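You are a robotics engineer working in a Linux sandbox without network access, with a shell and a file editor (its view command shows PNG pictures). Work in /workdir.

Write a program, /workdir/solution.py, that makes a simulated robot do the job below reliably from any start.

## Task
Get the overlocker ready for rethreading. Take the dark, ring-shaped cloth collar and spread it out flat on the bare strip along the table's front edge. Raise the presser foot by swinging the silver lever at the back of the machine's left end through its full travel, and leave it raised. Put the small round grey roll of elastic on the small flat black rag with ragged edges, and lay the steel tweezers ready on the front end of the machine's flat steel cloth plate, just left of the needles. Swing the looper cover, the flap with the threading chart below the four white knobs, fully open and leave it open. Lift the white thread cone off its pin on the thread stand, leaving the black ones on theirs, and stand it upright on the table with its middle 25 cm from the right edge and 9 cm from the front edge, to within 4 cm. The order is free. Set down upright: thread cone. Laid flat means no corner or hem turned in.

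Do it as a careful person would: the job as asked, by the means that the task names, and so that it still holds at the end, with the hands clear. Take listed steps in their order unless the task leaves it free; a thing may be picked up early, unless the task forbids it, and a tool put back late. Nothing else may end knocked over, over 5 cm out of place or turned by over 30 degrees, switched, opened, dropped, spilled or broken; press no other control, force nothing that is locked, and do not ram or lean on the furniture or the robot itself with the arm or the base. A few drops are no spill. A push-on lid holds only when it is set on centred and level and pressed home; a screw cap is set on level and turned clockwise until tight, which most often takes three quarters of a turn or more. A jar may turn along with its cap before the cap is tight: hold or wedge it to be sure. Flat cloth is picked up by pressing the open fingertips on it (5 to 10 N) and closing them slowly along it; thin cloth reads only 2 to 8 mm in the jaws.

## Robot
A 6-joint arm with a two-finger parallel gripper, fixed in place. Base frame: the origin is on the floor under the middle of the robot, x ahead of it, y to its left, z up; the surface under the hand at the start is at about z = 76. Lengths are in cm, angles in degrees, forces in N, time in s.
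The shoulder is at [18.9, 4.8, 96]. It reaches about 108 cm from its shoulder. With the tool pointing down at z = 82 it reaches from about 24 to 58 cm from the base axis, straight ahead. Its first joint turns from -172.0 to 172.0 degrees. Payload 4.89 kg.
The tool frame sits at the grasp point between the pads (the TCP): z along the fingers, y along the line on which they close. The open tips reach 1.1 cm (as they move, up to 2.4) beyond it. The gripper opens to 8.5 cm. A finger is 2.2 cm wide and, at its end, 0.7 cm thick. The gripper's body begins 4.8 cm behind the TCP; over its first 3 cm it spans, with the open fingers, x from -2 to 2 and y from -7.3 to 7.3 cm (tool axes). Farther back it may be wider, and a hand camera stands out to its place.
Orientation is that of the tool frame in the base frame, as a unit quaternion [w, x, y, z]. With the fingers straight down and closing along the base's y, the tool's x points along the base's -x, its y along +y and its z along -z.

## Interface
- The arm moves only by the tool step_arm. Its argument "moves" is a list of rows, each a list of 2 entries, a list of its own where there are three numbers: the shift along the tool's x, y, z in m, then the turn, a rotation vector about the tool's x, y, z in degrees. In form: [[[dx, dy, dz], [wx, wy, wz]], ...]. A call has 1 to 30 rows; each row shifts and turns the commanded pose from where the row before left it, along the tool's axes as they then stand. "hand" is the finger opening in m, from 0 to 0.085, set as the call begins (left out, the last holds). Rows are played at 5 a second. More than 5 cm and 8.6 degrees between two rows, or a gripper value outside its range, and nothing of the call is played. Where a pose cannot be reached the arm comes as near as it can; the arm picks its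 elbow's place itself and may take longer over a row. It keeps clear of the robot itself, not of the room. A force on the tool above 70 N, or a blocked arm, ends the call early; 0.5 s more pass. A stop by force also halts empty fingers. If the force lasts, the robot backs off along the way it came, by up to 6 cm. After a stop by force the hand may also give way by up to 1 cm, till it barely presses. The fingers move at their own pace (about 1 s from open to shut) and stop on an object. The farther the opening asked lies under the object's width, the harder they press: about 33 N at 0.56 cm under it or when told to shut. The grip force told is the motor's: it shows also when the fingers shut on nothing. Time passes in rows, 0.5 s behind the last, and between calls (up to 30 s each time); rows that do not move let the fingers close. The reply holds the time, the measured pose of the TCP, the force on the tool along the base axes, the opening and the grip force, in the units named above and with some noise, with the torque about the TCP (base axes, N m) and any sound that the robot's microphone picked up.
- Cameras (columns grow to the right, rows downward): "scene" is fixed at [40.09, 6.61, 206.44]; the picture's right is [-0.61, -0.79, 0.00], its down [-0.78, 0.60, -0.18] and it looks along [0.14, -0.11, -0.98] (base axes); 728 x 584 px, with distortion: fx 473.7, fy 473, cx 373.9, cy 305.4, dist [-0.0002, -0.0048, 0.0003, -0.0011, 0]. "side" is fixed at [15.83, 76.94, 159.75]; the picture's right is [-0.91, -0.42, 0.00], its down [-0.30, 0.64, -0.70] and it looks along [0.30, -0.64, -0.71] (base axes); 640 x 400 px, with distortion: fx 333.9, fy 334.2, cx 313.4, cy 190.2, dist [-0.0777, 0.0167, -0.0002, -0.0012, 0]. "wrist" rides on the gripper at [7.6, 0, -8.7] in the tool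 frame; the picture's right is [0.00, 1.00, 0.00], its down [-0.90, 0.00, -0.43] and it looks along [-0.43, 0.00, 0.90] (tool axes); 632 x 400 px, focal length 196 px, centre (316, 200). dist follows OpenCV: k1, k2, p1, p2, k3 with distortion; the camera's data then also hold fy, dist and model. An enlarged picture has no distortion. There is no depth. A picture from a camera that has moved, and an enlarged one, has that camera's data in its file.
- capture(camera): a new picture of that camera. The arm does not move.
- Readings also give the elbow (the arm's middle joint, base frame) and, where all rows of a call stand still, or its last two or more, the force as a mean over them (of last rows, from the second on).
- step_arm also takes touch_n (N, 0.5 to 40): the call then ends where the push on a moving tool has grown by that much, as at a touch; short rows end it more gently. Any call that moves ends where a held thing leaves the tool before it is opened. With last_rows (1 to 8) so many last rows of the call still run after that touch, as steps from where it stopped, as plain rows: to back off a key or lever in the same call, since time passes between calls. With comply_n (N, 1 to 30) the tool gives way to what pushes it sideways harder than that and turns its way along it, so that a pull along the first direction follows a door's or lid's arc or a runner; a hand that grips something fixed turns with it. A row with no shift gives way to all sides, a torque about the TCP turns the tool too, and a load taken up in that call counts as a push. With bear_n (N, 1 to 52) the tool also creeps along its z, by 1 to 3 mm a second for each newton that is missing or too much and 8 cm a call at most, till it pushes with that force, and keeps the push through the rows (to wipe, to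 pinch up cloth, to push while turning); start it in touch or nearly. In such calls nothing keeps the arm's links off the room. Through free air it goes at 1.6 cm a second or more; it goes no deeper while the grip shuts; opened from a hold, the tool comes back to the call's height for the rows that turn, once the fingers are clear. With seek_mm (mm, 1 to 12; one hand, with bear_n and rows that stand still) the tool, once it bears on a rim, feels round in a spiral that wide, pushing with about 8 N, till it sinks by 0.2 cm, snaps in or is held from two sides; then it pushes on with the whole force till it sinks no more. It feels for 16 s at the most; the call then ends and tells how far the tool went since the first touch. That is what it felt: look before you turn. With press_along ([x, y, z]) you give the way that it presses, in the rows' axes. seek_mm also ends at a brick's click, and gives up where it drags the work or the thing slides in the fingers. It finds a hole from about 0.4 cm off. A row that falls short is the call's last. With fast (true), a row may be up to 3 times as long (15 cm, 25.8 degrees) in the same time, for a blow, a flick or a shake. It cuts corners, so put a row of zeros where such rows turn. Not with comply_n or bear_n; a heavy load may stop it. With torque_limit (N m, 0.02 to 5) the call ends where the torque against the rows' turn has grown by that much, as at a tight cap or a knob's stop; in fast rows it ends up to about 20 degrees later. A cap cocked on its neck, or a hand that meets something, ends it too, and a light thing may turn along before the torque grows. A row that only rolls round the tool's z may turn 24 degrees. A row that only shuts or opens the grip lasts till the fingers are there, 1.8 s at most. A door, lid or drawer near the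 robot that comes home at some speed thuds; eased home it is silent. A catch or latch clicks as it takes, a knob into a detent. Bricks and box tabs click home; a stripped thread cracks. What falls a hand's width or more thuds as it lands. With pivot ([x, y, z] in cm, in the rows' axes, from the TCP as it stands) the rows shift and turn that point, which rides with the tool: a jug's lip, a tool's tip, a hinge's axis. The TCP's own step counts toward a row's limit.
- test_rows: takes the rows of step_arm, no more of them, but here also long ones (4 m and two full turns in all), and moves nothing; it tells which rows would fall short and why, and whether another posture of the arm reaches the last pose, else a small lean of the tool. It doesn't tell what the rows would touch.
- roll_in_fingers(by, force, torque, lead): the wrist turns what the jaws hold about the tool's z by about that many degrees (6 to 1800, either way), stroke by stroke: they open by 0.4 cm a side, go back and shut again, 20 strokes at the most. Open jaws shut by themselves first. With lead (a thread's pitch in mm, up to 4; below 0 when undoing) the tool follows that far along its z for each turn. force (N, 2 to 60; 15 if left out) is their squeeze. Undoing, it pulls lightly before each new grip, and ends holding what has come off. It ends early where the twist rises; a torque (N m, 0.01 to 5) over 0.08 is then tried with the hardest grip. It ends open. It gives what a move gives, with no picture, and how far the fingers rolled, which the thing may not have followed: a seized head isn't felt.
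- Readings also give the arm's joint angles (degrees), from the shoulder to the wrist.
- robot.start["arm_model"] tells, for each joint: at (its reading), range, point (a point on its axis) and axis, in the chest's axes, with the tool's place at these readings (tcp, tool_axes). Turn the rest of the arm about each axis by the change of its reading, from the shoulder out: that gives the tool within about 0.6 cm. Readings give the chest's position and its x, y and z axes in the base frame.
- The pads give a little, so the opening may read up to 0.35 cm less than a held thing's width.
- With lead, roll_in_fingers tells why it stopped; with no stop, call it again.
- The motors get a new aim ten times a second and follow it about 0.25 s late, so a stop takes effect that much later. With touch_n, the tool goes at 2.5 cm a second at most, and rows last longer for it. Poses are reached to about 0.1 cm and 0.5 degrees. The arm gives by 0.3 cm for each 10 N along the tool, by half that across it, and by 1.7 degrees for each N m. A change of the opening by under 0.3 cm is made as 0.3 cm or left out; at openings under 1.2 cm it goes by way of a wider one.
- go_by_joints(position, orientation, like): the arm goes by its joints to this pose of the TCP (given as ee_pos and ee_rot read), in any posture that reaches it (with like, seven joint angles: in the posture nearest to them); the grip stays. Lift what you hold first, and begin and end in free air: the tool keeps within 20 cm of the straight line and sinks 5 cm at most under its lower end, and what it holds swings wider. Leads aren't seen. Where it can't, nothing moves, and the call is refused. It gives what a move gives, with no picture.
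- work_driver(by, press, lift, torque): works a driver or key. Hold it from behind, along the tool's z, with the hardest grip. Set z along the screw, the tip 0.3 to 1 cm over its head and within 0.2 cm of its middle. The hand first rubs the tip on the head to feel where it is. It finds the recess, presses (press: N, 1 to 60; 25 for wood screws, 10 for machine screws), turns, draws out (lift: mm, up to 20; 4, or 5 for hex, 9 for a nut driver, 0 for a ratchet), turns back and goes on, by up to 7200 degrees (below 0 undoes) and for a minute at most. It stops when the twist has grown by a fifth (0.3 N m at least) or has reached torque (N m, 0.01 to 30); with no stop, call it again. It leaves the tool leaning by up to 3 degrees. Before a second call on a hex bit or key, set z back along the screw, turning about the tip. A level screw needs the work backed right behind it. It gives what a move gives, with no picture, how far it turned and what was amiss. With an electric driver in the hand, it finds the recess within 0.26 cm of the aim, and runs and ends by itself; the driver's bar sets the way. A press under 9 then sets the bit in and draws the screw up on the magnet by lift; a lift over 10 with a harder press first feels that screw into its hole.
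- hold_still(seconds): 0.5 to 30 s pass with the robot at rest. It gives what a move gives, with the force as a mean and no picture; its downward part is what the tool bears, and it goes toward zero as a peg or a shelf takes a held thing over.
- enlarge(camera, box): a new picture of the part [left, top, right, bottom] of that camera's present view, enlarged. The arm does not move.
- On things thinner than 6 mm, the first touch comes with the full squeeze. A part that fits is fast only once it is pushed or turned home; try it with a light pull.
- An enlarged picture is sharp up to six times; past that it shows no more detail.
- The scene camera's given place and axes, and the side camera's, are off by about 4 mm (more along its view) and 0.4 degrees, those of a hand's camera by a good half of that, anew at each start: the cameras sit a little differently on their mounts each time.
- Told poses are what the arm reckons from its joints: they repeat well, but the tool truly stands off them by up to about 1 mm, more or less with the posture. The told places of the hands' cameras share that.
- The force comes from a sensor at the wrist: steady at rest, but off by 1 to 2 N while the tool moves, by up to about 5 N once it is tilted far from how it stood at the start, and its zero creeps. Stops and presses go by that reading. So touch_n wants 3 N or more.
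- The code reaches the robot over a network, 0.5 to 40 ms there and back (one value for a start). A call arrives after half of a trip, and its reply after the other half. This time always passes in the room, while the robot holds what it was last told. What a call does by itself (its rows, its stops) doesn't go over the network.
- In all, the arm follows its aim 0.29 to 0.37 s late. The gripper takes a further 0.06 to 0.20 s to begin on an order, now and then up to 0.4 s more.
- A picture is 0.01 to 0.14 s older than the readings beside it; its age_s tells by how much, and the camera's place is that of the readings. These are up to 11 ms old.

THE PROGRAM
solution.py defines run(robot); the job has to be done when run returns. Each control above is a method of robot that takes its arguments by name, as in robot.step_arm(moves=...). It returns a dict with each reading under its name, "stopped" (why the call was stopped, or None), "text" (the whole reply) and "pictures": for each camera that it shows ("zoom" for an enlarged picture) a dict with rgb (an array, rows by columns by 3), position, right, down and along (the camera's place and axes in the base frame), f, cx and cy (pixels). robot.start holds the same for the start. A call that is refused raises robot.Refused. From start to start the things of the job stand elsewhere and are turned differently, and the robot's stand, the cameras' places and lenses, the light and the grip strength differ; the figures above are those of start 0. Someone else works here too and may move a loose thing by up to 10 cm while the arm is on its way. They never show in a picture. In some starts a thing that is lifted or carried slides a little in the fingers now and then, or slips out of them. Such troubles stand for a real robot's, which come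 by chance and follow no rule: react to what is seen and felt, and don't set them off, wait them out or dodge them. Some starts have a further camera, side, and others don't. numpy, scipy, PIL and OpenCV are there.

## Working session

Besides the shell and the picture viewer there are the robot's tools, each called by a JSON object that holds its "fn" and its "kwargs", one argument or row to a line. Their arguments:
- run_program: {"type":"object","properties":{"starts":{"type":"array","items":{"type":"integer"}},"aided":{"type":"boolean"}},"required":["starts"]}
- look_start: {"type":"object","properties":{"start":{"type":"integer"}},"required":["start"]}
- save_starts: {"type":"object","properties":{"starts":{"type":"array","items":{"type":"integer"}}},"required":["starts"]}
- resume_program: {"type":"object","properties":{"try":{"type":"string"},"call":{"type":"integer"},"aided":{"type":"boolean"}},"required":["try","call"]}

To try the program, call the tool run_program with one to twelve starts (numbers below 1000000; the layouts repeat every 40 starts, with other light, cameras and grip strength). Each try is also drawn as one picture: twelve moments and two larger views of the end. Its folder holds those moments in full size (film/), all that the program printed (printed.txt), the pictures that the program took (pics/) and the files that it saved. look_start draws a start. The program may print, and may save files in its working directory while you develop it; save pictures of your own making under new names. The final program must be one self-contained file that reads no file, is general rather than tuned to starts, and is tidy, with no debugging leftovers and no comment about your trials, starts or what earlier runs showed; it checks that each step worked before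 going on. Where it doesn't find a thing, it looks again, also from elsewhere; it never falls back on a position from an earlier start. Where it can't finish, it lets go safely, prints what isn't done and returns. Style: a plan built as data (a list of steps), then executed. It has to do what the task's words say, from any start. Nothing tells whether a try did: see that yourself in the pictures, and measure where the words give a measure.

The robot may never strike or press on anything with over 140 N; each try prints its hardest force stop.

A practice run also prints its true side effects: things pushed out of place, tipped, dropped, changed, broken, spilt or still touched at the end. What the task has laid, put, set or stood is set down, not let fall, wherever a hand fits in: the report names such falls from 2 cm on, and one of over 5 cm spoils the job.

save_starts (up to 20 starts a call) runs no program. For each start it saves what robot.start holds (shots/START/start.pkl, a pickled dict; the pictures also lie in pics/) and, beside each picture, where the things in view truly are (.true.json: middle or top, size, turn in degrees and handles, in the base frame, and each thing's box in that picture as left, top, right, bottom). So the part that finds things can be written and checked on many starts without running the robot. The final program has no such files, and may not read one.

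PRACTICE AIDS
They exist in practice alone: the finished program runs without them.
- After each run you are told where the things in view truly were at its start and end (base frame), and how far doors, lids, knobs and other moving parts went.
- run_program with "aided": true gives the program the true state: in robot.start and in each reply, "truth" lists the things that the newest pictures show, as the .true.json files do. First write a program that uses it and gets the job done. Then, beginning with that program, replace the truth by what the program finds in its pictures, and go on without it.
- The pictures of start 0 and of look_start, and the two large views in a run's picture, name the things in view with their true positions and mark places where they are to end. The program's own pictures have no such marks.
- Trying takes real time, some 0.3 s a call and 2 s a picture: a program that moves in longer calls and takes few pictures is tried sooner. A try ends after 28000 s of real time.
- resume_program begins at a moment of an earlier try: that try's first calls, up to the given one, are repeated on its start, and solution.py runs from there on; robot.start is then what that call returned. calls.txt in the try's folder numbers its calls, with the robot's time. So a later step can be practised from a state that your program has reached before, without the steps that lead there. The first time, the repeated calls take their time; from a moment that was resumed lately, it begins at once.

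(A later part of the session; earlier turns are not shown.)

```bash
cd /workdir && sed -n 330,760p solution.py
```

```text
        hub, ring, top, beyond = (view.sample(places[..., None, :] + spokes * r) for r in (1.15, 1.5, 1.82, 2.5))
        pale = np.clip(ring - np.maximum(hub, top), -0.1, 0.12) / 0.12
        rim = np.clip(np.abs(beyond - top), 0, 0.25) / 0.25
        return np.nan_to_num(pale * rim, nan=-0.3).mean(-1)

    points = grid(centre, half, 1.5 * half, 0.15, floor + ROLL_HEIGHT)
    guess = points[peak(likeness(points) * is_open_table(points))]
    place, score = polish(lambda v: likeness(vec(*v, guess[2])), guess[:2], [0.1, 0.1])
    return vec(*place, floor) if score > 0.4 else None


def fit_tweezers(marks, points, step, azimuths):
    """How well the tweezers' shape fits what stands out on a grid of points, and their x, y and azimuth then."""
    size, length = len(marks), round(TWEEZERS_LENGTH / step)
    guesses = []
    for azimuth in azimuths:
        spin = cv2.getRotationMatrix2D((size // 2, size // 2), -azimuth, 1)
        band = cv2.blur(cv2.warpAffine(marks.astype(np.float32), spin, (size, size)), (7, 1))
        ridge = band - np.minimum(np.roll(band, 13, 1), np.roll(band, -13, 1))
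        part = cv2.blur(ridge, (1, length // 5))
        parts = np.array([np.roll(part, k * (length // 5), 0) for k in range(-3, 4)])
        score = (parts[1:-1].mean(0) + parts[1:-1].min(0) - np.abs(parts[0]) / 2 - np.abs(parts[-1]) / 2) / 2
        i, j = peak(score)
        column, row = cv2.invertAffineTransform(spin) @ vec(j, i, 1)
        guesses.append((score[i, j], points[0, 0, 0] + row * step, points[0, 0, 1] + column * step, azimuth))

    stations = np.linspace(-0.485, 0.485, 40)[:, None] * TWEEZERS_LENGTH
    spread = np.interp(stations, [-6.85, -3.0, 5.4], [0.52, 0.55, 0.1])

    def likeness(pose):
        middle, along, across = vec(*pose[:2], 0), heading(pose[2]), heading(pose[2] + 90)

        def marked(ahead, aside):
            index = (middle + ahead * along + aside * across - points[0, 0])[:, :2] / step
            return ndimage.map_coordinates(marks, index.T, order=1)

        blades = np.mean([marked(stations, side * spread + nudge) for side in (1, -1) for nudge in (-0.1, 0.1)])
        flanks = np.mean([marked(stations, side * (spread + 0.6)) for side in (1, -1)])
        ends = np.mean([marked(stations[k] * np.linspace(1.04, 1.2, 8)[:, None], side * spread[k])
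                        for k in (0, -1) for side in (1, -1)])
        return blades - 0.6 * flanks - 0.25 * ends

    ridge_score, x, y, azimuth = max(guesses)
    fits = [polish(likeness, [x, y, azimuth + flip], [0.3, 0.3, 2]) for flip in (0, 180)]
    return max((ridge_score + score, *pose) for pose, score in fits)


def find_tweezers(view, centre, half, floor=0.0, azimuths=np.arange(0.0, 180.0, 2.0)):
    """The middle of the tweezers and the direction from there to their heel, or None.

    They show dark, but on the table a blade that lies flat may also glare in the lamp's light.
    """
    step = 0.1
    points = grid(centre, 1.5 * half, 1.5 * half, step, floor + TWEEZERS_HEIGHT / 2)
    tone = view.sample(points)
    seen = ~np.isnan(tone) & (is_open_table(points) | (floor > 0))
    tone = cv2.GaussianBlur(tone[tuple(ndimage.distance_transform_edt(~seen, return_indices=True)[1])], (0, 0), 0.7)
    dark = np.clip(cv2.morphologyEx(tone, cv2.MORPH_BLACKHAT, disc(2.2 / step)) - 0.04, 0, 0.25) / 0.25
    glare = np.clip(tone - cv2.medianBlur((40 * tone).astype(np.uint8), 25) / 40 - 0.05, 0, 0.08) / 0.08
    looks = [dark] if floor else [dark, np.maximum(dark, glare)]
    score, x, y, azimuth = max(fit_tweezers(marks * seen, points, step, azimuths) for marks in looks)
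    return (vec(x, y, floor), heading(azimuth)) if score > 0.75 else None


def find_tweezers_end(view, place, axes):
    """How far the tweezers stick out of the shut fingers toward the camera; None where their end does not show."""
    points = grid((5.6, 0), 4.4, 0.8, 0.04, tip_reach(0) - 0.25)
    tone = view.sample(place + points @ axes.T)
    lines = np.abs(ndimage.gaussian_filter(tone, (3, 1.5), order=(0, 2))).max(1)
    end = points[np.argmax(np.nancumsum(np.minimum(lines / 0.011, 2) - 1)), 0, 0] - 0.3
    return end if 1.5 < end < 9.5 else None


def cone_sampler(view, feet, axis):
    """A function that reads a view round a cone, by height, radius and angles from its side that faces the camera."""
    feet = np.asarray(feet, float)[..., None, :]
    toward = view.eye - feet
    toward = toward - (toward @ axis)[..., None] * axis
    toward /= np.linalg.norm(toward, axis=-1, keepdims=True)
    aside = np.cross(axis, toward)

    def tone(height, radius, angles):
        height, radius, a = (np.asarray(value)[..., None] for value in (height, radius, np.radians(angles)))
        return view.sample(feet + axis * height + radius * (toward * np.cos(a) + aside * np.sin(a)))

    return tone


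def contrast(bright, dark, full=0.9):
    return np.nan_to_num(np.clip((bright - dark) / full, -1 / 3, 1)).mean(-1)


def cone_likeness(view, feet, axis=UP):
    """How well a pale cone with a black foot ring fits a view, for places of its foot.

    Seen from below, the ring's outline is its far edge.
    """
    tone = cone_sampler(view, feet, axis)
    front, sides = np.linspace(-65, 65, 7), vec(-90, 90)
    ring = tone(0.3, CONE_RADIUS, front)
    edge = CONE_RADIUS * np.sign((view.eye - feet) @ axis)[..., None]
    body = np.min([tone(h, 2.1, front / 2) for h in (2.5, 4.0, 5.5)], axis=0)
    return (contrast(tone(1.0, 2.2, front), ring) + contrast(tone(-0.35, edge, front), tone(0.3, edge, front))
            + contrast(tone(0.2, CONE_RADIUS + 0.3, sides), tone(0.25, CONE_RADIUS, sides * 0.75))
            + contrast(body, ring)) / 4


def find_cone(views, centre, half, heights):
    """The foot of the upright pale cone as seen in some views, or None. A single view has to show it plainly."""
    def likeness(feet):
        return np.min([cone_likeness(view, feet) for view in views], axis=0)

    feet = np.array([grid(centre, half, half, 0.3, z) for z in heights])
    foot, score = polish(lambda v: np.mean([cone_likeness(view, v) for view in views]), feet[peak(likeness(feet))],
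                         [0.2, 0.2, 0.1])
    return foot if likeness(foot) > (0.6 if len(views) > 1 else 0.77) else None


def find_lying_cone(view, centre, half):
    """The middle of a pale cone that lies on the table and the direction from there to its black tip, or None."""
    front, sides = vec(-40, 0, 40), vec(-90, 90)
    heights, radii = np.repeat([2.0, 5.0, 8.0, 11.0], 2), np.repeat([2.2, 2.05, 1.95, 1.8], 2)

    def likeness(middles, azimuth):
        axis = heading(azimuth) - 0.04 * UP
        feet = middles - axis * CONE_HEIGHT / 2
        tone = cone_sampler(view, feet, axis)
        body, tip = tone(heights, radii, np.tile(sides / 5, 4)), CONE_HEIGHT - 0.25
        pale = body.min(-1, keepdims=True)
        ends = contrast(pale, tone(0.3, CONE_RADIUS, front)) * contrast(pale, tone(tip, 1.0, front))
        outline = cone_likeness(view, feet, axis) + contrast(tone(tip, 1.3, sides), tone(tip, 0.75, sides)) / 2
        flanks = contrast(body, tone(heights, radii + 0.2, np.tile(sides, 4)), 0.15)
        return np.maximum(ends, 0) * np.maximum(flanks, 0) * (1 + outline) / 2.5

    points = grid(centre, half, 1.5 * half, 0.35, 2.0)
    turn, *cell = peak(np.array([likeness(points, azimuth) for azimuth in range(0, 360, 6)]))
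    pose, score = polish(lambda v: likeness(vec(*v[:2], 2.0), v[2]), [*points[tuple(cell)][:2], 6 * turn],
                         [0.2, 0.2, 2])
    return (vec(*pose[:2], 2.0), heading(pose[2])) if score > 0.45 else None


def clutter(view, points):
    """How much there is to see, other than bare table, at some points."""
    middle = points.reshape(-1, 3).mean(0)
    bare = np.nanpercentile(view.sample(grid(middle, 4, 4, 0.2, 0)), 75)
    return float(np.nan_to_num(np.clip(bare - view.sample(points) - 0.15, 0, 0.3) / 0.3, nan=0.5).mean())


def finger_marks(place, closing, opening):
    """Points of the table that the two fingertips would come down on."""
    aside, out = np.meshgrid(np.linspace(-1.4, 1.4, 15), np.linspace(0, 1.0, 6) + opening / 2)
    return np.array([place + side * out[..., None] * closing + aside[..., None] * np.cross(UP, closing)
                     for side in (1, -1)])


def find_draped_band(view):
    """Where a band of dark cloth crosses the front end of the cloth plate, or None."""
    step = 0.05
    points = grid((PLATE_FRONT + 0.9, PLATE_MIDDLE[1] - 0.5), 0.2, 6.5, step, PLATE_HEIGHT + 0.1)
    grey = view.sample(points, view.rgb.mean(2)).mean(0)
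    labels, count = ndimage.label(grey < 0.5 * np.nanpercentile(grey, 75))
    for label in range(1, count + 1):
        band = points[len(points) // 2, labels == label]
        if len(band) * step > 1.2:
            return band[min(len(band) // 2, round(1.5 / step))]
    return None


def fit_flat_collar(mask, points):
    """How well the collar's flat shape can be laid on a mask, and its origin and axes then, mirrored if face down."""
    def features(image):
        gx, gy = np.gradient(cv2.GaussianBlur(image, (0, 0), 1.2))
        return np.dstack([0.16 * image, gx, gy])

    step, border, half = 3 * Collar.STEP, 20, 40
    padded = np.pad(mask.astype(np.float32), 3 * border)
    seen = features(cv2.resize(padded, None, fx=1 / 3, fy=1 / 3, interpolation=cv2.INTER_AREA))
    fits = []
    for axes in (turn_about(UP, azimuth) * [1, face, 1] for face in (1, -1) for azimuth in range(0, 360, 6)):
        outlines = [np.round(16 * (line @ axes[1::-1, :2].T / step + half)) for line in (COLLAR_HEM, COLLAR_HOLE)]
        shape = np.zeros((2 * half + 1,) * 2, np.uint8)
        cv2.fillPoly(shape, [outline.astype(np.int32) for outline in outlines], 1, shift=4)
        score = cv2.matchTemplate(seen, features(shape.astype(np.float32)), cv2.TM_CCORR)
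        origin = points[0, 0, :2] + (vec(*peak(score)) + half - border + 1 / 3) * step
        fits.append((float(score.max()), vec(*origin, 0), axes))
    return max(fits, key=lambda fit: fit[0])


class Collar:
    """The collar as seen from above, held against its flat shape."""
    STEP = 0.1

    def __init__(self, mask, points):
        whole = ndimage.binary_fill_holes(mask)
        self.area, self.spread = mask.sum() * self.STEP ** 2, whole.sum() * self.STEP ** 2
        self.middle = points[mask].mean(0) * [1, 1, 0]
        contour = max(cv2.findContours(whole.astype(np.uint8), cv2.RETR_EXTERNAL, cv2.CHAIN_APPROX_NONE)[0], key=len)
        self.rim = resampled(smoothed(points[contour[:, 0, 1], contour[:, 0, 0]] * [1, 1, 0], 2), self.STEP)
        self.normals = outward_normals(self.rim, 12)
        self.fit, self.origin, self.axes = fit_flat_collar(mask, points)
        hem = smoothed(resampled(COLLAR_HEM, 0.4), 2) @ self.axes[:, :2].T + self.origin

        # The dent is where the rim falls shortest of the flat hem, the kink where it bends most sharply.
        bare = ndimage.map_coordinates(whole, (hem - points[0, 0])[:, :2].T / self.STEP, order=0) == 0
        gaps = np.linalg.norm(hem[:, None] - self.rim, axis=2).min(1) * bare
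        worst = smoothed(gaps, 2).argmax()
        self.dent, self.flaw_normal = gaps[worst], outward_normals(hem, 3)[worst]
        offsets = self.rim - hem[worst]
        aside = np.linalg.norm(np.cross(offsets, self.flaw_normal), axis=1)
        self.flaw_place = self.rim[(np.linalg.norm(offsets, axis=1) + aside).argmin()]
        bends = np.linalg.norm(self.rim - 2 * smoothed(self.rim, 7) + smoothed(self.rim, 10), axis=1)
        bends *= np.linalg.norm(self.rim - hem[0], axis=1) > 3
        self.kink = bends.max()
        if self.dent < 0.8 and self.kink > 0.05:
            self.flaw_place, self.flaw_normal = self.rim[bends.argmax()], self.normals[bends.argmax()]

    def unevenness(self):
        """Under 1 for a collar that lies flat with no corner or hem turned in."""
        return max((1 - self.area / COLLAR_AREA) / 0.028, (1 - self.spread / COLLAR_SPREAD) / 0.03,
                   self.dent / 0.75, self.kink / 0.052)

    def hem_toward(self, direction, origin, preference=0.0):
        """The point of the rim that lies in a direction from an origin, and the way out of the cloth there."""
        outward = self.rim - origin
        outward /= np.linalg.norm(outward, axis=1, keepdims=True) + 1e-9
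        best = np.argmax(outward @ direction + preference)
        return self.rim[best], unit(outward[best] + self.normals[best])


def find_collar(view, centre, half, table):
    """The dark cloth of the collar's size nearest to a place, and whether it runs out of the view; or None.

    Where it touches the dark beyond the table's edge or a cloth behind the strip, a narrower area parts it from them.
    """
    points = grid(centre, half, 1.3 * half, Collar.STEP, 0.4)
    depth, along, _ = np.moveaxis(table.from_base(points), -1, 0)
    found = []
    for margin, back in ((1.5, np.inf), (3.5, STRIP_DEPTH - 1)):
        within = (depth > margin) & (depth < back) & (along < TABLE_WIDTH - margin)
        for mask in dark_patches(view, np.where(within[..., None], points, np.nan)):
            thick = ndimage.distance_transform_edt(mask).max() * Collar.STEP > 1
            if thick and 25 < mask.sum() * Collar.STEP ** 2 < 1.15 * COLLAR_AREA:
                cut_off = is_cut_off(mask, view, points)
                distance = np.linalg.norm(points[mask].mean(0) - centre)
                found.append((distance + 15 * cut_off + 2 * margin, mask, cut_off))
    if not found:
        return None
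    _, mask, cut_off = min(found, key=lambda patch: patch[0])
    return Collar(mask, points), cut_off

# ---------------------------------------------------------------------------------------------- the hand

class Hand:
    """Moves the gripper through poses (place, axes) of a frame and takes pictures with its camera."""
    STILL = [[0, 0, 0], [0, 0, 0]]

    def __init__(self, robot):
        self.robot, self.reading = robot, robot.start
        self.frame = Frame(TABLE_HEIGHT * UP)
        self.camera_offset = np.zeros(3)
        self.loaded = False
        self.way_out = []

    @property
    def place(self):
        return self.frame.from_base(self.reading["ee_pos"])

    @property
    def axes(self):
        w, x, y, z = self.reading["ee_rot"]
        return self.frame.axes.T @ Rotation.from_quat([x, y, z, w]).as_matrix()

    @property
    def opening(self):
        return self.reading["opening"]

    def reach_to(self, point):
        """The level distance of a point from the arm's first axis."""
        return np.linalg.norm((point - self.frame.from_base(ARM_AXIS))[..., :2], axis=-1)

    def outward(self, point):
        """The level direction from the arm's first axis to a point."""
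        return unit((point - self.frame.from_base(ARM_AXIS)) * [1, 1, 0])

    def clear_of_body(self, point):
        """A point, moved outward as far as the downward hand must stay from the robot.

        To the left and high up that is farther, as the elbow then leans back toward the robot's body.
        """
        left = np.interp(azimuth_of(self.frame.to_base(point) - ARM_AXIS), [35, 50], [0, 1])
        nearest = NEAREST + left * np.interp(point[2], [7, 12, 20, 28], [0, 3.5, 8, 11.5])
        return point + max(0, nearest - self.reach_to(point)) * self.outward(point)

    def round_body(self, way):
        """A way whose long legs are bent outward where they would pass too near to the robot."""
        bent = []
        for (place, axes), (goal, goal_axes) in zip([(self.place, self.axes), *way], way):
            spin = Rotation.from_matrix(axes.T @ goal_axes).as_rotvec()
            for share in np.linspace(0, 1, int(np.linalg.norm(goal - place) / 4.5) + 1)[1:-1]:
                point = place + share * (goal - place)
                if np.linalg.norm(self.clear_of_body(point) - point) > 0.7:
                    bent.append((self.clear_of_body(point), axes @ Rotation.from_rotvec(share * spin).as_matrix()))
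            bent.append((goal, goal_axes))
        return bent

    def rows(self, way, step, turn=8.4):
        place, axes, rows = self.place, self.axes, []
        for goal, goal_axes in way:
            spin = Rotation.from_matrix(axes.T @ goal_axes).as_rotvec()
            count = int(np.ceil(max(np.linalg.norm(goal - place) / step, np.degrees(np.linalg.norm(spin)) / turn)))
            for _ in range(count):
                rows.append([(axes.T @ (goal - place) / count / 100).tolist(), np.degrees(spin / count).tolist()])
                axes = axes @ Rotation.from_rotvec(spin / count).as_matrix()
            place = goal
        return rows or [self.STILL]

    def can_reach(self, *way):
        return "would fall short" not in self.robot.test_rows(moves=self.rows(way, 15, 25)[:30])["text"]

    def play(self, rows, opening=None, **options):
        """Plays rows; returns whether they ended at a touch."""
        if opening is not None:
            options["hand"] = opening / 100
        for first in range(0, len(rows), 30):
            self.reading = self.robot.step_arm(moves=rows[first:first + 30], **options)
            reason = self.reading["stopped"]
            if reason and "touch_n" in options and "as was asked" in reason:
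                return True
            if reason:
                self.loaded &= "left the tool" not in reason
                raise (Knock if "passed its limit" in reason or "blocked" in reason else Trouble)(reason)
        return False

    def move(self, *way, step=4.9, opening=None, within=1.5):
        """Goes through free air."""
        self.play(self.rows(self.round_body(way), step), opening)
        if np.linalg.norm(self.place - way[-1][0]) > within:
            raise Trouble("a pose was out of reach")

    def feel(self, *way, force=4.0, step=0.5):
        """Goes slowly until the push has grown by a force; returns whether it did."""
        return self.play(self.rows(way, step), touch_n=force)

    def shift(self, *offsets, step=2.0):
        self.move(*[(self.place + offset, self.axes) for offset in offsets], step=step)

    def lower(self, depth, force=4.0, step=0.3):
        return self.feel((self.place - depth * UP, self.axes), force=force, step=step)

    def bearing(self, press):
        """The options of a call that bears straight down with a force."""
        return {"bear_n": press, "press_along": (-UP @ self.axes).tolist()} if press else {}

    def wait(self, rows=2, opening=None, press=None):
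        """Stands still, for the fingers to move; with press, bearing down with that force."""
        self.play([self.STILL] * rows, opening, **self.bearing(press))

    def grip(self, thinnest, thickest, opening=0.0, press=None):
        self.wait(4, opening, press)
        if not thinnest < self.opening < thickest:
            raise Trouble(f"the fingers closed to {self.opening:.2f} cm, which is not the thing")
        self.loaded = True

    def release(self, opening, press=None):
        self.loaded = False
        self.wait(3, opening, press)

    def drag(self, start, shift, axes):
        """Rests the shut fingertips lightly on a point and draws them over the table."""
        at = start - tip_reach(0) * axes[:, 2]
        self.move((at + 1.8 * UP - 6 * axes[:, 2], axes), (at + 1.8 * UP, axes), opening=0)
        if not self.lower(2.8):
            raise Trouble("there was nothing under the fingers to drag")
        self.play(self.rows([(self.place + shift, axes)], 1.2), **self.bearing(3))
        self.shift(4 * UP)

    def travel(self, *way, **options):
        """Goes to the first pose over the top of everything that is on the front of the table, then on."""
        if np.linalg.norm((way[0][0] - self.place)[:2]) > 12:
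            ends = [(self.place, self.axes), way[0]]
            way = [(self.clear_of_body(np.maximum(p, [-np.inf, -np.inf, CRUISE_HEIGHT])), a) for p, a in ends] + [*way]
        self.move(*way, **options)

    def carry_low(self, goal):
        """Carries a thing just over the table, keeping in front of the machine."""
        line = np.linspace(self.place, goal, 8)[1:]
        line[:-1, 0] -= np.maximum(0, 3 - room_for_hand(line[:-1]))
        self.move(*[(point, self.axes) for point in line])

    def enter(self, *way, opening=None):
        """Goes in close to the machine by a way that withdraw takes back."""
        self.way_out = list(way[::-1])
        self.travel(*way, opening=opening)

    def withdraw(self):
        way, self.way_out = self.way_out, []
        if way:
            self.move(*way)

    def let_go(self):
        """Sets down whatever is still held, opens a little and backs off to free air."""
        self.wait()
        if self.loaded and self.opening > 0.1:
            self.lower(self.place[2] - 1.5, step=1.0)
        self.release(min(FULL_OPENING, self.opening + 2.5))
        for out in (0, 4, 8):
            raised = self.place + 2 * UP + out * self.outward(self.place)
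            way = [(raised, self.axes), (raised - 7 * self.axes[:, 2], self.axes)]
            if self.can_reach(*way):
                self.feel(*way, force=15, step=1.0)
                break
        self.withdraw()

    def zoom(self, target, half, lowest=ABOVE_FINGERS):
        """An enlarged wrist picture of what lies within half (1.6 times that sideways) of a target."""
        x, y, depth = CAMERA_AXES @ ((target - self.place) @ self.axes - CAMERA_PLACE)
        u, v, size = 316 + 196 * x / depth, 200 + 196 * y / depth, 196 * half / depth
        box = np.clip([u - 1.58 * size, v - size, u + 1.58 * size, v + size], 0, [632, 400, 632, 400])
        picture = self.robot.enlarge(camera="wrist", box=[int(b) for b in box])["pictures"]["zoom"]
        return View(picture, self.frame, self.camera_offset, lowest)

    @staticmethod
    def viewpoint(target, distance, azimuth, elevation):
        """The pose from which the camera sees a target clear of the fingers."""
        axes = lean(azimuth, 80 - elevation)
        sight = heading(azimuth) * np.cos(np.radians(elevation)) - UP * np.sin(np.radians(elevation))
        return target - distance * sight - axes @ CAMERA_PLACE, axes

    def look(self, target, half, distance, azimuth=0, elevation=80):
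        self.travel(self.viewpoint(target, distance, azimuth, elevation), within=7)
        return self.zoom(target, half)
```

```bash
cd /workdir && sed -n 760,1130p solution.py
```

```text
        return self.zoom(target, half)

    def look_down(self, target, half):
        """Looks at a part of the table from above, keeping off the machine and within reach."""
        place, axes = self.viewpoint(target, 2.7 * half, 0, 80)
        place[0] = min(place[0], -11 if place[1] > -18 else -5)
        place = self.clear_of_body(place)
        while self.reach_to(place) > FARTHEST:
            place[1] += np.sign(self.frame.from_base(ARM_AXIS)[1] - place[1])
        eye = place + axes @ CAMERA_PLACE
        axes = lean(0, max(0, np.degrees(np.arctan2(target[0] - eye[0], eye[2])) - 10))
        self.travel((eye - axes @ CAMERA_PLACE, axes))
        return self.zoom(target, half)

# ---------------------------------------------------------------------------------------------- the steps

class Job:
    """The hand, and what has been learned of the workplace."""

    def __init__(self, robot):
        self.robot, self.hand = robot, Hand(robot)
        self.table = None
        self.seen = {}
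        self.lever_before = None
        self.settled, self.knocks = set(), Counter()
        self.collar, self.collar_moves, self.spreads = None, 0, []
        self.cone_tries = 0
        self.random = np.random.default_rng(0)

    def on_table(self, x, y):
        return self.table.to_base(vec(x, y, 0))

    def last_seen(self, name):
        return [self.seen[name]] if name in self.seen else []

    def scan(self, finder, spots, close_half):
        """Looks down on spots until a thing shows, then at it from near by; gives what was found and the view."""
        for spot in spots:
            found = finder(self.hand.look_down(spot, 14), spot, 14)
            if found is not None:
                spot = np.atleast_2d(found)[0]
                view = self.hand.look_down(spot, close_half)
                found = finder(view, spot, close_half)
                if found is not None:
                    return found, view
        return None, None

    def search(self, name, finder, close_half):
        """Scans the front of the table for a loose thing, first where it was last seen."""
        spots = [vec(-15, -2, 0), vec(-15, -26, 0), vec(-15, 24, 0)]
        spots += [self.on_table(13, y) for y in (45, 20, 70, 95)]
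        found, view = self.scan(finder, self.last_seen(name) + spots, close_half)
        if found is None:
            raise Trouble(f"no {name} to be seen on the table")
        self.seen[name] = np.atleast_2d(found)[0]
        return found, view

    def back_off(self):
        self.hand.let_go()
        if self.table is not None:
            self.hand.travel((vec(-17, np.clip(self.hand.place[1], -25, 50), CRUISE_HEIGHT + 4), DOWN))


# The workplace

def find_table_corner(hand):
    """Finds the table's front right corner with either camera, moving on while neither shows both its edges."""
    hand.frame = base = Frame(TABLE_HEIGHT * UP)
    for aside in (-25, 15, -45, 35, None):
        for camera, lowest in (("wrist", ABOVE_FINGERS), ("scene", np.inf)):
            picture = hand.robot.capture(camera=camera)["pictures"][camera]
            azimuth, front, right = find_table(View(picture, base, lowest=lowest))
            if front is not None and right is not None:
                return base.child(heading(azimuth) * front + heading(azimuth + 90) * right, azimuth)
            if front is not None:
                hand.frame = base.child(np.zeros(3), azimuth)
        if aside is not None:
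            height = max(hand.place[2], 40)
            hand.move((vec(40, hand.place[1], height), hand.axes), (vec(40, aside, height), DOWN))
    raise Trouble("the table's edges were not found")


def calibrate_camera(hand):
    hand.move((hand.clear_of_body(vec(20, hand.place[1], hand.place[2])), DOWN), opening=FULL_OPENING)
    for y in (80, 92, 68):
        hand.travel(*[(hand.clear_of_body(vec(17, y, z)), DOWN) for z in (26, 14)])
        offset = camera_offset(hand.robot.enlarge(camera="wrist", box=[211, 180, 421, 313])["pictures"]["zoom"])
        if offset is not None:
            hand.camera_offset = offset
            return


def find_machine(hand):
    for x, y in ((42, 45), (42, 70), (42, 25), (42, 90)):
        hand.travel((hand.clear_of_body(vec(x - 18, y, 26)), DOWN))
        first = hand.look(vec(x, y, 14), 13, 28, 0, 32)
        rays = find_knobs(first)
        if rays is None:
            continue
        row = np.mean([first.eye + ray * (KNOB_HEIGHT - first.eye[2]) / ray[2] for ray in rays], axis=0)
        views = [hand.look(row - 3 * UP, 8, 25, azimuth, 32) for azimuth in (0, -35)]
        rays = [find_knobs(view) for view in views]
        if all(found is not None for found in rays):
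            dots = np.array([crossing([view.eye for view in views], pair) for pair in zip(*rays)])
            askew = azimuth_of(dots[-1] - dots[0]) - 90
            return hand.frame.child(dots.mean(0) * [1, 1, 0], askew / 2 if abs(askew) < 1.5 else askew)
    raise Trouble("the machine's knobs were not found")


def survey(job):
    hand = job.hand
    hand.frame = table = find_table_corner(hand)
    calibrate_camera(hand)
    hand.frame = machine = find_machine(hand)
    job.table = Frame(machine.from_base(table.origin), table.azimuth - machine.azimuth)


def workplace_is_known(job):
    return job.table is not None


# The roll of elastic

def locate_rag(job):
    spots = [vec(-5, -24, 0), job.on_table(22, 22), job.on_table(22, 50)]
    for spot in job.last_seen("rag") + spots:
        view = job.hand.look_down(spot, 14)
        rag = find_rag(view, spot, 14)
        if rag is not None:
            job.seen["rag"] = rag
            return rag, view
    raise Trouble("the rag was not found")


def put_roll_on_rag(job):
    hand, opening = job.hand, 6.0
    rag, _ = locate_rag(job)
    roll, view = job.search("roll", find_roll, 7)
    closing = min(heading(np.arange(0.0, 180.0, 15.0)),
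                  key=lambda d: clutter(view, finger_marks(roll, d, opening)) + 0.08 * abs(d[0]))
    axes = upright(closing) if min(room_for_hand(roll), room_for_hand(rag)) > 0.5 else lean(0, 20)
    at = roll + 0.3 * UP - axes[:, 2] * tip_reach(2 * ROLL_RADIUS)
    hand.move((at + 7 * UP, axes), (at + 2 * UP, axes), opening=opening)
    if hand.feel((at, axes)) and hand.place[2] > at[2] + 0.3:
        raise Trouble("the fingers came down on something beside the roll")
    hand.grip(3.2, 4.5)
    hand.shift(3 * UP)
    hand.carry_low(rag + hand.place - roll)
    if not hand.lower(4, force=3, step=0.4):
        raise Trouble("the roll met nothing to lie on")
    hand.release(5.5)
    hand.shift(7 * UP)
    job.seen["roll"] = job.seen["rag"]


def roll_is_on_rag(job):
    rag, view = locate_rag(job)
    roll = find_roll(view, rag, 5, floor=0.2)
    return roll is not None and np.linalg.norm((roll - rag)[:2]) < 2.5


# The collar

PLATE_GATE = (vec(-18, 19, 22), DOWN)


def look_at_plate(hand):
    hand.enter(PLATE_GATE)
    return hand.look(PLATE_MIDDLE, 7.5, 22, 0, 50)


def locate_collar(job):
    spots = [job.table.to_base(COLLAR_GOAL), vec(-12, 22, 0), job.on_table(15, 65), vec(-12, 45, 0), vec(-15, 0, 0)]
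    for spot in job.last_seen("collar") + spots:
        for half in (13, 13, 16):
            found = find_collar(job.hand.look_down(spot, half), spot, half, job.table)
            if found is None:
                break
            collar, cut_off = found
            spot = collar.middle
            if not cut_off and all(np.linalg.norm(spot - rag) > 6 for rag in job.last_seen("rag")):
                job.seen["collar"] = spot
                return collar
    raise Trouble("the collar was not found")


def is_on_strip(job, points, margin):
    depth, along, _ = job.table.from_base(points).T
    return margin < depth.min() and depth.max() < STRIP_DEPTH - margin and along.max() < TABLE_WIDTH - margin


def pinch(hand, point, axes):
    """Presses the slightly open fingertips on cloth and closes them on it."""
    opening = 2.4
    at = point - tip_reach(opening) * axes[:, 2] - (0.66 * axes[:, 0] if axes[2, 2] > -0.99 else 0)
    hand.move((at + 6 * UP, axes), (at + 2 * UP, axes), opening=opening)
    if not hand.lower(3):
        raise Trouble("there was nothing under the fingers to pinch")
    hand.wait(3, press=6)
    hand.grip(0.08, 1.6, press=6)


def lay_out(job, side, tilt):
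    """Lowers the hanging collar on to the strip while drawing it along, so that it trails out flat.

    Fingers that are tilted toward the robot take up the slack of a bowed side that hangs there.
    """
    hand, along = job.hand, side * job.table.axes[:, 1]
    end = job.table.to_base(COLLAR_GOAL + [2, 0, 0]) + 6.5 * along + 1.2 * UP
    start = end - 28 * along + 15 * UP

    def pose(done):
        axes = lean(0, -tilt * min(1, 4 * (1 - done)))
        return start + (end - start) * done - tip_reach(0) * axes[:, 2], axes

    hand.move((pose(0)[0] + 3 * UP, pose(0)[1]), pose(0), step=4)
    hand.move(*[pose(done) for done in np.linspace(0, 1, 17)[1:]])
    hand.lower(2)
    hand.release(2.4, press=4)
    hand.shift(4 * UP)
    job.seen["collar"], job.spreads = job.table.to_base(COLLAR_GOAL), []


def lay_out_again(job, collar):
    """Lifts the collar by its narrow end, or by any far point of its hem where that end is not in order."""
    hand, random = job.hand, job.random
    inner = collar.rim - 1.3 * collar.normals
    awkward = 5.0 * ((hand.reach_to(inner) < NEAREST - 1.5) | (inner[:, 0] > -7))
    hem, outward = collar.hem_toward(collar.axes @ heading(random.normal(8, 3)), collar.origin, -awkward)
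    flawed = collar.dent > 1.5 and np.linalg.norm(hem - collar.flaw_place) < 2.5
    by_narrow_end = collar.fit > 45 and random.random() < (0.3 if flawed else 0.95)
    if not by_narrow_end:
        farness = 0.15 * np.linalg.norm(collar.rim - collar.middle, axis=1)
        hem, outward = collar.hem_toward(heading(random.uniform(0, 360)), collar.middle, farness - awkward)
    axes = upright(outward)
    pinch(hand, hem - random.uniform(1.1, 1.5) * outward + 0.2 * UP, axes)
    hand.move((hand.clear_of_body(hand.place + 19 * UP), axes), step=3)
    bowed_side_near = collar.axes[:, 1] @ axes[:, 0] > 0
    lay_out(job, np.sign(outward @ axes[:, 1]), 30 if by_narrow_end and bowed_side_near else 0)


def stroke(hand, start, shift):
    """Drags cloth with the fingers upright, or leaning out where the robot's body is near."""
    nearest = min(hand.reach_to(start), hand.reach_to(start + shift))
    tilt = np.degrees(np.arcsin(np.clip((NEAREST - nearest) / WRIST_LENGTH, 0, 0.5)))
    hand.drag(start, shift, turn_about(np.cross(UP, hand.outward(start)), tilt) @ upright(shift))


def smooth_out(job, collar):
    """Draws the worst part of the hem outward; where the strip has no room for that, draws the collar back."""
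    shift = (min(collar.dent, 5) + job.random.uniform(1.5, 3)) * collar.flaw_normal
    if is_on_strip(job, collar.rim + shift, 2):
        stroke(job.hand, collar.flaw_place - 1.2 * collar.flaw_normal, shift)
        return
    shift = job.table.axes @ ((COLLAR_GOAL - job.table.from_base(collar.middle)) * [1, 0.3, 0])
    if np.linalg.norm(shift) < 3:
        shift = shift - 3 * collar.flaw_normal
    hem, outward = collar.hem_toward(unit(shift), collar.middle)
    stroke(job.hand, hem - 1.3 * outward, shift)


def spread_collar(job):
    """One move toward a flat collar: off the plate, then strokes while they gain ground, else a new lay."""
    hand, collar = job.hand, job.collar
    job.collar, job.collar_moves = None, job.collar_moves + 1
    if "collar" not in job.seen:
        band = find_draped_band(look_at_plate(hand))
        if band is not None:
            pinch(hand, band, lean(0, 30))
            hand.shift(vec(-1, 1, 5), vec(-5, 3, 13), step=1.5)
            hand.way_out = []
            lay_out(job, -1, 20)
            return
        hand.withdraw()
    collar = collar or locate_collar(job)
    job.spreads.append(collar.spread)
    gaining = len(job.spreads) < 3 or (len(job.spreads) < 12 and collar.spread > job.spreads[-3] + 2)
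    near_goal = np.linalg.norm(collar.middle - job.table.to_base(COLLAR_GOAL)) < 13
    if collar.fit > 45 and near_goal and gaining:
        smooth_out(job, collar)
    else:
        lay_out_again(job, collar)


def collar_is_spread(job):
    """Whether it lies flat on the strip. Slight ripples are borne the more, the longer they have withstood."""
    collar = locate_collar(job)
    allowed = np.interp(job.collar_moves, [15, 100], [1.0, 1.7]) + (0.4 if "collar" in job.settled else 0)
    if is_on_strip(job, collar.rim, 2.3) and collar.unevenness() < allowed:
        job.settled.add("collar")
        return True
    job.collar = collar
    return False


# The tweezers

TWEEZERS_AZIMUTH, TURNING_PLACE = 57.0, vec(-18, 14, 6)


def pick_tweezers(job):
    """Takes the tweezers where the fingers have room, raking them out first if they lie close to the machine."""
    hand, opening = job.hand, 2.2
    (middle, heel), view = job.search("tweezers", find_tweezers, 9)
    if "cover" in job.settled and room_for_hand(middle) < 10:
        raise Trouble("no tweezers to be seen clear of the open cover")
    if max(room_for_hand(middle + side * 2.5 * heel) for side in (1, -1)) < 0:
        behind = middle + vec(min(2.6, room_for_hand(middle) + 7), 0, 0.6)
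        hand.drag(behind, vec(room_for_hand(behind) - 2.5, 0, 0), lean(0, 35))
        (middle, heel), view = job.search("tweezers", find_tweezers, 9)
    across = np.cross(UP, heel)
    axes = upright(across)

    def awkwardness(offset):
        return clutter(view, finger_marks(middle + offset * heel, across, opening)) + 0.015 * abs(offset - 0.5)

    offsets = [offset for offset in (0.0, 4.7, 2.5, -2.5, -4.5) if room_for_hand(middle + offset * heel) >= 0]
    for offset in sorted(offsets, key=awkwardness):
        at = middle + offset * heel + (tip_reach(opening) + 0.17) * UP
        hand.move((at + 5 * UP, axes), (at + 2.5 * UP, axes), opening=opening)
        if not hand.feel((at, axes), step=0.4) or hand.place[2] < at[2] + 0.2:
            hand.grip(0.12, 1.3)
            return
        hand.shift(3 * UP)
    raise Trouble("the fingers found no room beside the tweezers")


def grip_on_tweezers(job):
    """Brings the tweezers over bare table and sees how far from their middle they are held, along the tool's x."""
    hand = job.hand
    hand.shift(3.5 * UP, vec(min(0, room_for_hand(hand.place) - 8), 0, 3.5), step=1.5)
    hand.carry_low(TURNING_PLACE)
    hand.move((TURNING_PLACE, DOWN))
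    job.seen["tweezers"] = TURNING_PLACE * [1, 1, 0]
    view = hand.zoom(hand.place + hand.axes @ vec(7, 0, 2), 7, lowest=np.inf)
    end = find_tweezers_end(view, hand.place, hand.axes)
    if end is None:
        raise Trouble("the tweezers are held by an end, so they are laid down to be taken anew")
    return TWEEZERS_LENGTH / 2 - end


def lay_tweezers_on_plate(job):
    hand = job.hand
    pick_tweezers(job)
    offset = grip_on_tweezers(job)
    fingers = lean(TWEEZERS_AZIMUTH - 90, 25 + 1.4 * abs(offset))[:, 2]
    axes = tool_axes(fingers, heading(TWEEZERS_AZIMUTH) * (1 if offset > 1 else -1))
    at = PLATE_MIDDLE + vec(-0.1, 0.3, 0.45) + offset * axes[:, 0] - 2.4 * axes[:, 2]
    hand.enter((TURNING_PLACE, DOWN), (TURNING_PLACE, axes), (vec(-10, 19, at[2] + 2.5), axes))
    hand.move((at + 2.5 * UP, axes), step=3)
    if not hand.lower(3.5, force=3, step=0.3):
        raise Trouble("the tweezers met nothing to lie on")
    hand.shift(0.15 * UP)
    hand.release(1.8)
    hand.shift(UP - 3 * axes[:, 2], step=1.5)
    hand.withdraw()
    del job.seen["tweezers"]


def tweezers_are_on_plate(job):
    view = look_at_plate(job.hand)
    job.hand.withdraw()
    found = find_tweezers(view, PLATE_MIDDLE, 7, PLATE_HEIGHT, np.arange(-18.0, 19.0, 2.0) + TWEEZERS_AZIMUTH)
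    return found is not None and np.linalg.norm(found[0] - PLATE_MIDDLE) < 3.5


# The presser foot's lever

LEVER_GATE = (vec(-14, 33, 28), DOWN)
```

```bash
cd /workdir && sed -n 1130,1480p solution.py
```

```text
def lever_picture(hand):
    """The log brightness over the space that the lever's handle swings through."""
    hand.enter(LEVER_GATE)
    view = hand.look(LEVER_PIVOT + vec(0, 5, -2), 5, 30, -35, 25)
    swing, radius = np.meshgrid(np.radians(np.arange(-6.0, 47.0)), np.arange(4.0, 7.0, 0.1))
    tone = view.sample(LEVER_PIVOT + np.dstack([0 * swing, radius * np.cos(swing), -radius * np.sin(swing)]))
    return tone - np.median(tone)


def raise_presser_foot(job):
    hand, axes = job.hand, lean(-90, 10)

    def pad(angle):
        """The pose in which the shut fingertips lie on the handle at an angle of its swing."""
        return LEVER_PIVOT + turn_about([-1, 0, 0], angle) @ vec(0, 6.2, 0.5) - tip_reach(0) * axes[:, 2], axes

    if job.lever_before is None:
        job.lever_before = lever_picture(hand)
    hand.enter(LEVER_GATE, (vec(-4, 33, 28), axes), (LEVER_PIVOT + vec(0, 11, 9), axes), opening=0)
    hand.move(pad(-15), step=2)
    touched = hand.feel(*[pad(angle) for angle in range(-10, 56, 5)], force=12)
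    if touched and hand.place[2] < pad(LEVER_TRAVEL - 8)[0][2]:
        job.settled.add("lever")
    hand.shift(vec(0, 2, 2))
    hand.withdraw()


def presser_foot_is_raised(job):
    if "lever" not in job.settled:
        return False
    change = np.abs(lever_picture(job.hand) - job.lever_before)
    job.hand.withdraw()
    return min(change[:, :13].mean(), change[:, -13:].mean()) > 0.08


# The looper cover

def on_cover(angle, up, out):
    """A point of the cover, given from its hinge, with the cover opened by an angle."""
    return COVER_HINGE + turn_about([0, -1, 0], angle) @ vec(out, 0, up)


def cover_is_ajar(job):
    """Whether the dark panel behind the cover shows in place of the pale chart."""
    view = job.hand.look(vec(0, 1, 8), 10, 28, 0, 32)
    y, z = np.meshgrid(np.arange(-4.0, 6.0, 0.2), np.arange(6.0, 9.0, 0.2))
    panel = np.nanmedian(view.sample(np.dstack([np.full(y.shape, 4.5), y, z])))
    return panel < np.percentile(view.tone, 75) - 0.8


def pull_cover_ajar(hand):
    axes = lean(0, 58)

    def tab(angle, out):
        return on_cover(angle, 11.45, out) + 1.1 * axes[:, 0] - 2.3 * axes[:, 2], axes

    hand.move(tab(0, -7), tab(0, -1.2), opening=5)
    if not hand.feel(tab(0, 1), step=0.3):
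        raise Trouble("the cover was not where the fingers felt for it")
    out = hand.place[0] - tab(0, 0)[0][0] - 0.2
    hand.move(tab(0, out))
    hand.grip(2.8, 4.0, opening=2)
    hand.loaded = False
    hand.feel(*[tab(angle, out - angle / 80) for angle in range(3, 34, 3)], force=25, step=0.7)
    hand.release(5)
    hand.shift(vec(-3, 0, 4))


def open_cover(job):
    hand, axes = job.hand, lean(0, 40)

    def rim(angle, depth):
        return on_cover(angle, 11.7, 2.4) - 1.1 * axes[:, 0] + (depth - tip_reach(0)) * axes[:, 2], axes

    if not cover_is_ajar(job):
        pull_cover_ajar(hand)
    hand.move(rim(27, -2), opening=0)
    hand.feel(rim(27, 1.3), force=5)
    touched = hand.feel(*[rim(angle, 1.3) for angle in range(30, 92, 3)], force=12, step=0.7)
    if touched and hand.place[2] < rim(COVER_TRAVEL - 6, 1.3)[0][2]:
        job.settled.add("cover")
    hand.shift(vec(0.5, 0, 1.5), vec(-4, 0, 9))


def cover_is_open(job):
    return "cover" in job.settled and cover_is_ajar(job)


# The thread cone

STAND_GATE, CONE_TILT, FLATTEST_TILT = (vec(-14, -18, 30), lean(-20, 55)), 67, 73

# Grips on a lying cone: the turn from its axis, the tilt and the way from its middle to its tip. The first lets the
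# hand swing it upright; the flat ones reach under the stand.
LYING_GRIPS = [(0, CONE_TILT - 90, 1.6), (180, -20, 1.6), (0, 20, 1.6), (180, 20, 1.6),
               (0, 40, -2.5), (180, 40, 2.5), (-22, 40, -2.5), (158, 40, 2.5)]


def facing_at(hand, place):
    """The azimuth along which the leaning hand reaches a place of the table well."""
    return float(np.interp(hand.reach_to(place), [29, 43, 60, 80, 95], [50, 25, 10, 10, -10]))


def cone_goal(job):
    goal = job.table.to_base(CONE_GOAL)
    return goal, facing_at(job.hand, goal)


def room_to_swing(job):
    """A place near the cone's goal where the hand can swing it between lying and upright."""
    hand, goal = job.hand, cone_goal(job)[0]
    return goal + vec(4, 0, 8) + max(0, 40 - hand.reach_to(goal)) * hand.outward(goal)


def spots_under_cone_way(job):
    return [cone_goal(job)[0], vec(-22, -27, 0), vec(-12, -30, 0), vec(-2, -33, 0)]


def locate_cone_at_stand(hand):
    """The foot of the cone, on its pin or hanging by its thread from the guide; or None."""
    hand.enter(STAND_GATE)
    for *spot, azimuth in ((14, -32, 16, -15), (*UNDER_GUIDE, 0), (20, -20, 16, -15), (8, -42, 16, -15)):
        views = [hand.look(spot + 7 * UP, 11.5, 33, azimuth + aside, 15) for aside in (0, -30)]
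        foot = find_cone(views, spot, 10, spot[2] + np.linspace(-1, 1, 5))
        if foot is not None:
            return foot
    hand.withdraw()
    return None


def locate_standing_cone(hand, spot):
    for aside, half in ((0, 7), (15, 12)):
        view = hand.look(spot + 3 * UP, half + 2, 28, facing_at(hand, spot) + aside, 38)
        foot = find_cone([view], spot, half, [0.0])
        if foot is not None:
            return view.eye + (foot - view.eye) * view.eye[2] / (view.eye[2] - foot[2])
    return None


def grip_cone(hand, foot, axes):
    at = foot + CONE_GRIP * UP
    hand.move((at - 9 * axes[:, 2], axes), opening=8)
    if hand.feel((at - 0.3 * axes[:, 2], axes), force=5, step=1):
        raise Trouble("the fingers met something on their way round the cone")
    hand.grip(*CONE_WIDTHS, opening=3)


def cone_in_hand(hand):
    """The foot of the held cone, which may have slid, and the angle by which it has tipped away from the camera.

    All that is dark counts alike, so that the bore does not pass for the foot ring. Of fits that are equally good
    the one nearest to the camera is taken, as it just fills that ring.
    """
    at, across = hand.place + 0.3 * hand.axes[:, 2], hand.axes[:, 1]
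    view = hand.zoom(at - 6 * UP, 9, lowest=np.inf)
    view.tone = np.maximum(view.tone, np.percentile(view.tone, 75) - 1.4)

    def pose(length, aside, tipped):
        axis = turn_about(across, tipped) @ UP
        return at - np.multiply.outer(length, axis) + np.multiply.outer(aside, across), axis

    lengths, asides = np.meshgrid(np.arange(5.0, 12.5, 0.15), np.linspace(-0.45, 0.45, 7))
    tips = np.arange(-30, 61, 3)
    tip, *cell = peak(np.array([cone_likeness(view, *pose(lengths, asides, tipped)) for tipped in tips]))
    best, score = polish(lambda v: cone_likeness(view, *pose(*v)) + 0.008 * v[2],
                         [lengths[tuple(cell)], asides[tuple(cell)], tips[tip]], [0.15, 0.1, 2])
    best = best if score > 0.45 else (CONE_GRIP, 0, 0)
    return pose(*best)[0], best[2]


def lift_cone_off_pin(job, foot):
    """Lifts the cone over its pin and brings it down in front of the stand; returns the fingers' tilt."""
    hand, at, lift = job.hand, foot + CONE_GRIP * UP, (PIN_HEIGHT + 1.1) * UP
    grips = [grip for grip in ((0, CONE_TILT), (-10, CONE_TILT), (-20, 69))
             if hand.can_reach((at, lean(*grip)), (at + lift + UP, lean(*grip)))] or [(-32, FLATTEST_TILT)]
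    azimuth, tilt = grips[job.cone_tries % len(grips)]
    job.cone_tries += 1
    axes = lean(azimuth, tilt)
    grip_cone(hand, foot, axes)
    at, width = hand.place, hand.opening
    if hand.feel((at + lift, axes), force=12, step=1.5):
        raise Trouble("the cone or its thread caught on the way up")
    slid = foot[2] + lift[2] - cone_in_hand(hand)[0][2]
    if slid > 1.6 or hand.opening < width - 0.25:
        hand.lower(lift[2], force=8, step=1.0)
        hand.release(8)
        raise Trouble("the cone slid in the fingers, so it was put back on its pin")
    if slid > 0.5:
        lift = lift + slid * UP
        hand.feel((at + lift, axes), force=12)
    if hand.feel((at + lift + vec(-2, -1.5, 0), axes), force=6):
        hand.move((at + lift, axes))
        raise Trouble("the cone did not come clear of its pin")
    hand.move((at + lift + vec(-4, -2.5, -3.8), lean(0.85 * azimuth - 8, tilt)),
              (at + vec(-7, -2.5, 8), lean(0.6 * azimuth - 22, tilt)), step=1.5)
    return tilt


def draw_thread_free(hand, axes):
    """Draws the cone down and away, so that its thread rises clear of the fingers, until the thread lets go."""
    for force in (20, 30, 40):
        hand.move((UNDER_GUIDE + vec(-6, -9.6, 17.6), axes), step=1.5)
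        hand.way_out = []
        if not hand.feel((hand.place + vec(-6.8, -5.3, -12.3), axes), force=force):
            return
    raise Trouble("the cone's thread would not come free")


def take_cone_from_stand(job):
    hand = job.hand
    foot = locate_cone_at_stand(hand)
    if foot is None:
        return None
    if np.linalg.norm(foot - UNDER_GUIDE) > 7.5:
        tilt = lift_cone_off_pin(job, foot)
    else:
        tilt = CONE_TILT
        grip_cone(hand, UNDER_GUIDE, lean(15, tilt))
        hand.shift(vec(-4, -2, 3))
    draw_thread_free(hand, lean(-55, tilt))
    hand.move((vec(-12, -33, 17), lean((cone_goal(job)[1] - 55) / 2, tilt)), step=3)
    return tilt


def take_standing_cone(job):
    hand = job.hand
    for spot in spots_under_cone_way(job):
        foot = locate_standing_cone(hand, spot)
        if foot is not None and (foot := locate_standing_cone(hand, foot)) is not None:
            grip_cone(hand, foot, lean(facing_at(hand, foot), CONE_TILT))
            hand.shift(5 * UP)
            return CONE_TILT
    return None


def grip_lying_cone(hand, middle, tip):
    """Takes a lying cone by the first grip that has room and is in reach; gives that grip's turn and tilt."""
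    for turn, tilt, along in LYING_GRIPS:
        axes = lean(azimuth_of(tip) + turn, tilt)
        at = middle + along * tip - 0.85 * axes[:, 2]
        above = at - 7 * axes[:, 2]
        body = at + np.array([[0, HALF_WIDTH, -8], [0, -HALF_WIDTH, -8], [0, 0, -WRIST_LENGTH]]) @ axes.T
        way = [(above + 3 * UP, axes), (above, axes), (at, axes)]
        if room_for_hand(body).min() > -2 and hand.can_reach(*way):
            hand.move(*way[:-1], opening=6.8)
            if hand.feel(way[-1], force=5) and hand.place[2] > at[2] + 0.4:
                raise Trouble("the fingers came down on something beside the cone")
            hand.grip(*CONE_WIDTHS, opening=3)
            return turn, tilt
    raise Trouble("the cone lies out of reach")


def take_lying_cone(job):
    """Swings a cone that has fallen over upright. Where the grip does not allow that, lays it ready first."""
    hand, facing, roomy = job.hand, cone_goal(job)[1], room_to_swing(job)
    spots = spots_under_cone_way(job) + [vec(-17, -2, 0), vec(-28, -2, 0)]
    for _ in range(3):
        found, _ = job.scan(find_lying_cone, spots, 14)
        if found is None:
            return None
        turn, tilt = grip_lying_cone(hand, *found)
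        hand.shift(5 * UP)
        hand.move((roomy, lean(0, tilt)), (roomy, lean(facing + turn, tilt)), step=3)
        if (turn, tilt) == LYING_GRIPS[0][:2]:
            hand.move((roomy + 6 * UP, lean(facing, CONE_TILT)))
            return CONE_TILT
        hand.lower(6, force=3, step=0.4)
        hand.release(6.8)
        hand.shift(8 * UP)
        spots = [roomy * [1, 1, 0]] + spots
    raise Trouble("the cone would not lie so that it can be swung upright")


def stand_cone_on_table(job):
    """Takes the cone from the stand, or from wherever it has come down since, and sets it down at its place.

    Each way of taking it gives the tilt of the fingers that hold it upright.
    """
    hand, (goal, facing) = job.hand, cone_goal(job)
    tilt = take_cone_from_stand(job) or take_lying_cone(job) or take_standing_cone(job)
    if tilt is None:
        raise Trouble("the white cone was not found")
    hand.move((goal + vec(9, -5, 15), lean(facing, tilt)), (goal + 14 * UP, lean(facing, tilt)), step=3)
    if hand.opening < CONE_WIDTHS[0]:
        hand.release(7.5)
        raise Trouble("the cone has slid out of the fingers")
    foot, tipped = cone_in_hand(hand)
    if tilt + tipped > FLATTEST_TILT + 8:
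        hand.move((room_to_swing(job), lean(facing, tilt + tipped - 90)), step=3)
        raise Trouble("the cone has tipped in the fingers, so it is laid down to be taken anew")
    axes = lean(facing, min(tilt + tipped, FLATTEST_TILT) if abs(tipped) > 8 else tilt)
    at = goal + axes @ hand.axes.T @ (hand.place - foot)
    hand.move((vec(*at[:2], hand.place[2]), axes), step=2)
    if not hand.lower(hand.place[2] - at[2] + 3, force=3, step=0.4):
        raise Trouble("the cone met nothing to stand on")
    hand.release(7.5)
    hand.shift(10 * UP)


def cone_stands_at_goal(job):
    goal = cone_goal(job)[0]
    foot = locate_standing_cone(job.hand, goal)
    return foot is not None and np.linalg.norm(foot - goal) < 2.5


# ---------------------------------------------------------------------------------------------- the plan

Step = namedtuple("Step", "goal act check tries")

SURVEY = Step("find the table and the machine", survey, workplace_is_known, 3)
PLAN = [
    Step("put the roll of elastic on the rag", put_roll_on_rag, roll_is_on_rag, 6),
    Step("spread the collar flat on the front strip", spread_collar, collar_is_spread, 160),
    Step("lay the tweezers on the cloth plate", lay_tweezers_on_plate, tweezers_are_on_plate, 8),
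    Step("raise the presser foot", raise_presser_foot, presser_foot_is_raised, 3),
    Step("open the looper cover", open_cover, cover_is_open, 3),
    Step("stand the white cone on the table", stand_cone_on_table, cone_stands_at_goal, 7),
]


def attempt(job, goal, *actions):
    """Runs actions and gives the last one's result; where one goes wrong, lets go safely and gives False."""
    try:
        return [action(job) for action in actions][-1]
    except Exception as trouble:
        print(f"{goal}: {trouble!r}")
        job.knocks[goal] += isinstance(trouble, Knock)
    try:
        job.back_off()
    except (Trouble, job.robot.Refused) as trouble:
        print(f"backing off: {trouble!r}")
    return False


def carry_out(job, step):
    """Acts and checks until the step has worked, its tries are used up or it has twice run into something."""
    return any(job.knocks[step.goal] < 2 and attempt(job, step.goal, step.act, step.check) for _ in range(step.tries))


def run(robot):
    job, undone = Job(robot), PLAN
    if carry_out(job, SURVEY):
        for step in PLAN:
            carry_out(job, step)
        undone = [step for step in PLAN if not (attempt(job, step.goal, step.check) or carry_out(job, step))]
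    print("Not done: " + "; ".join(step.goal for step in undone) if undone else "All done.")
```

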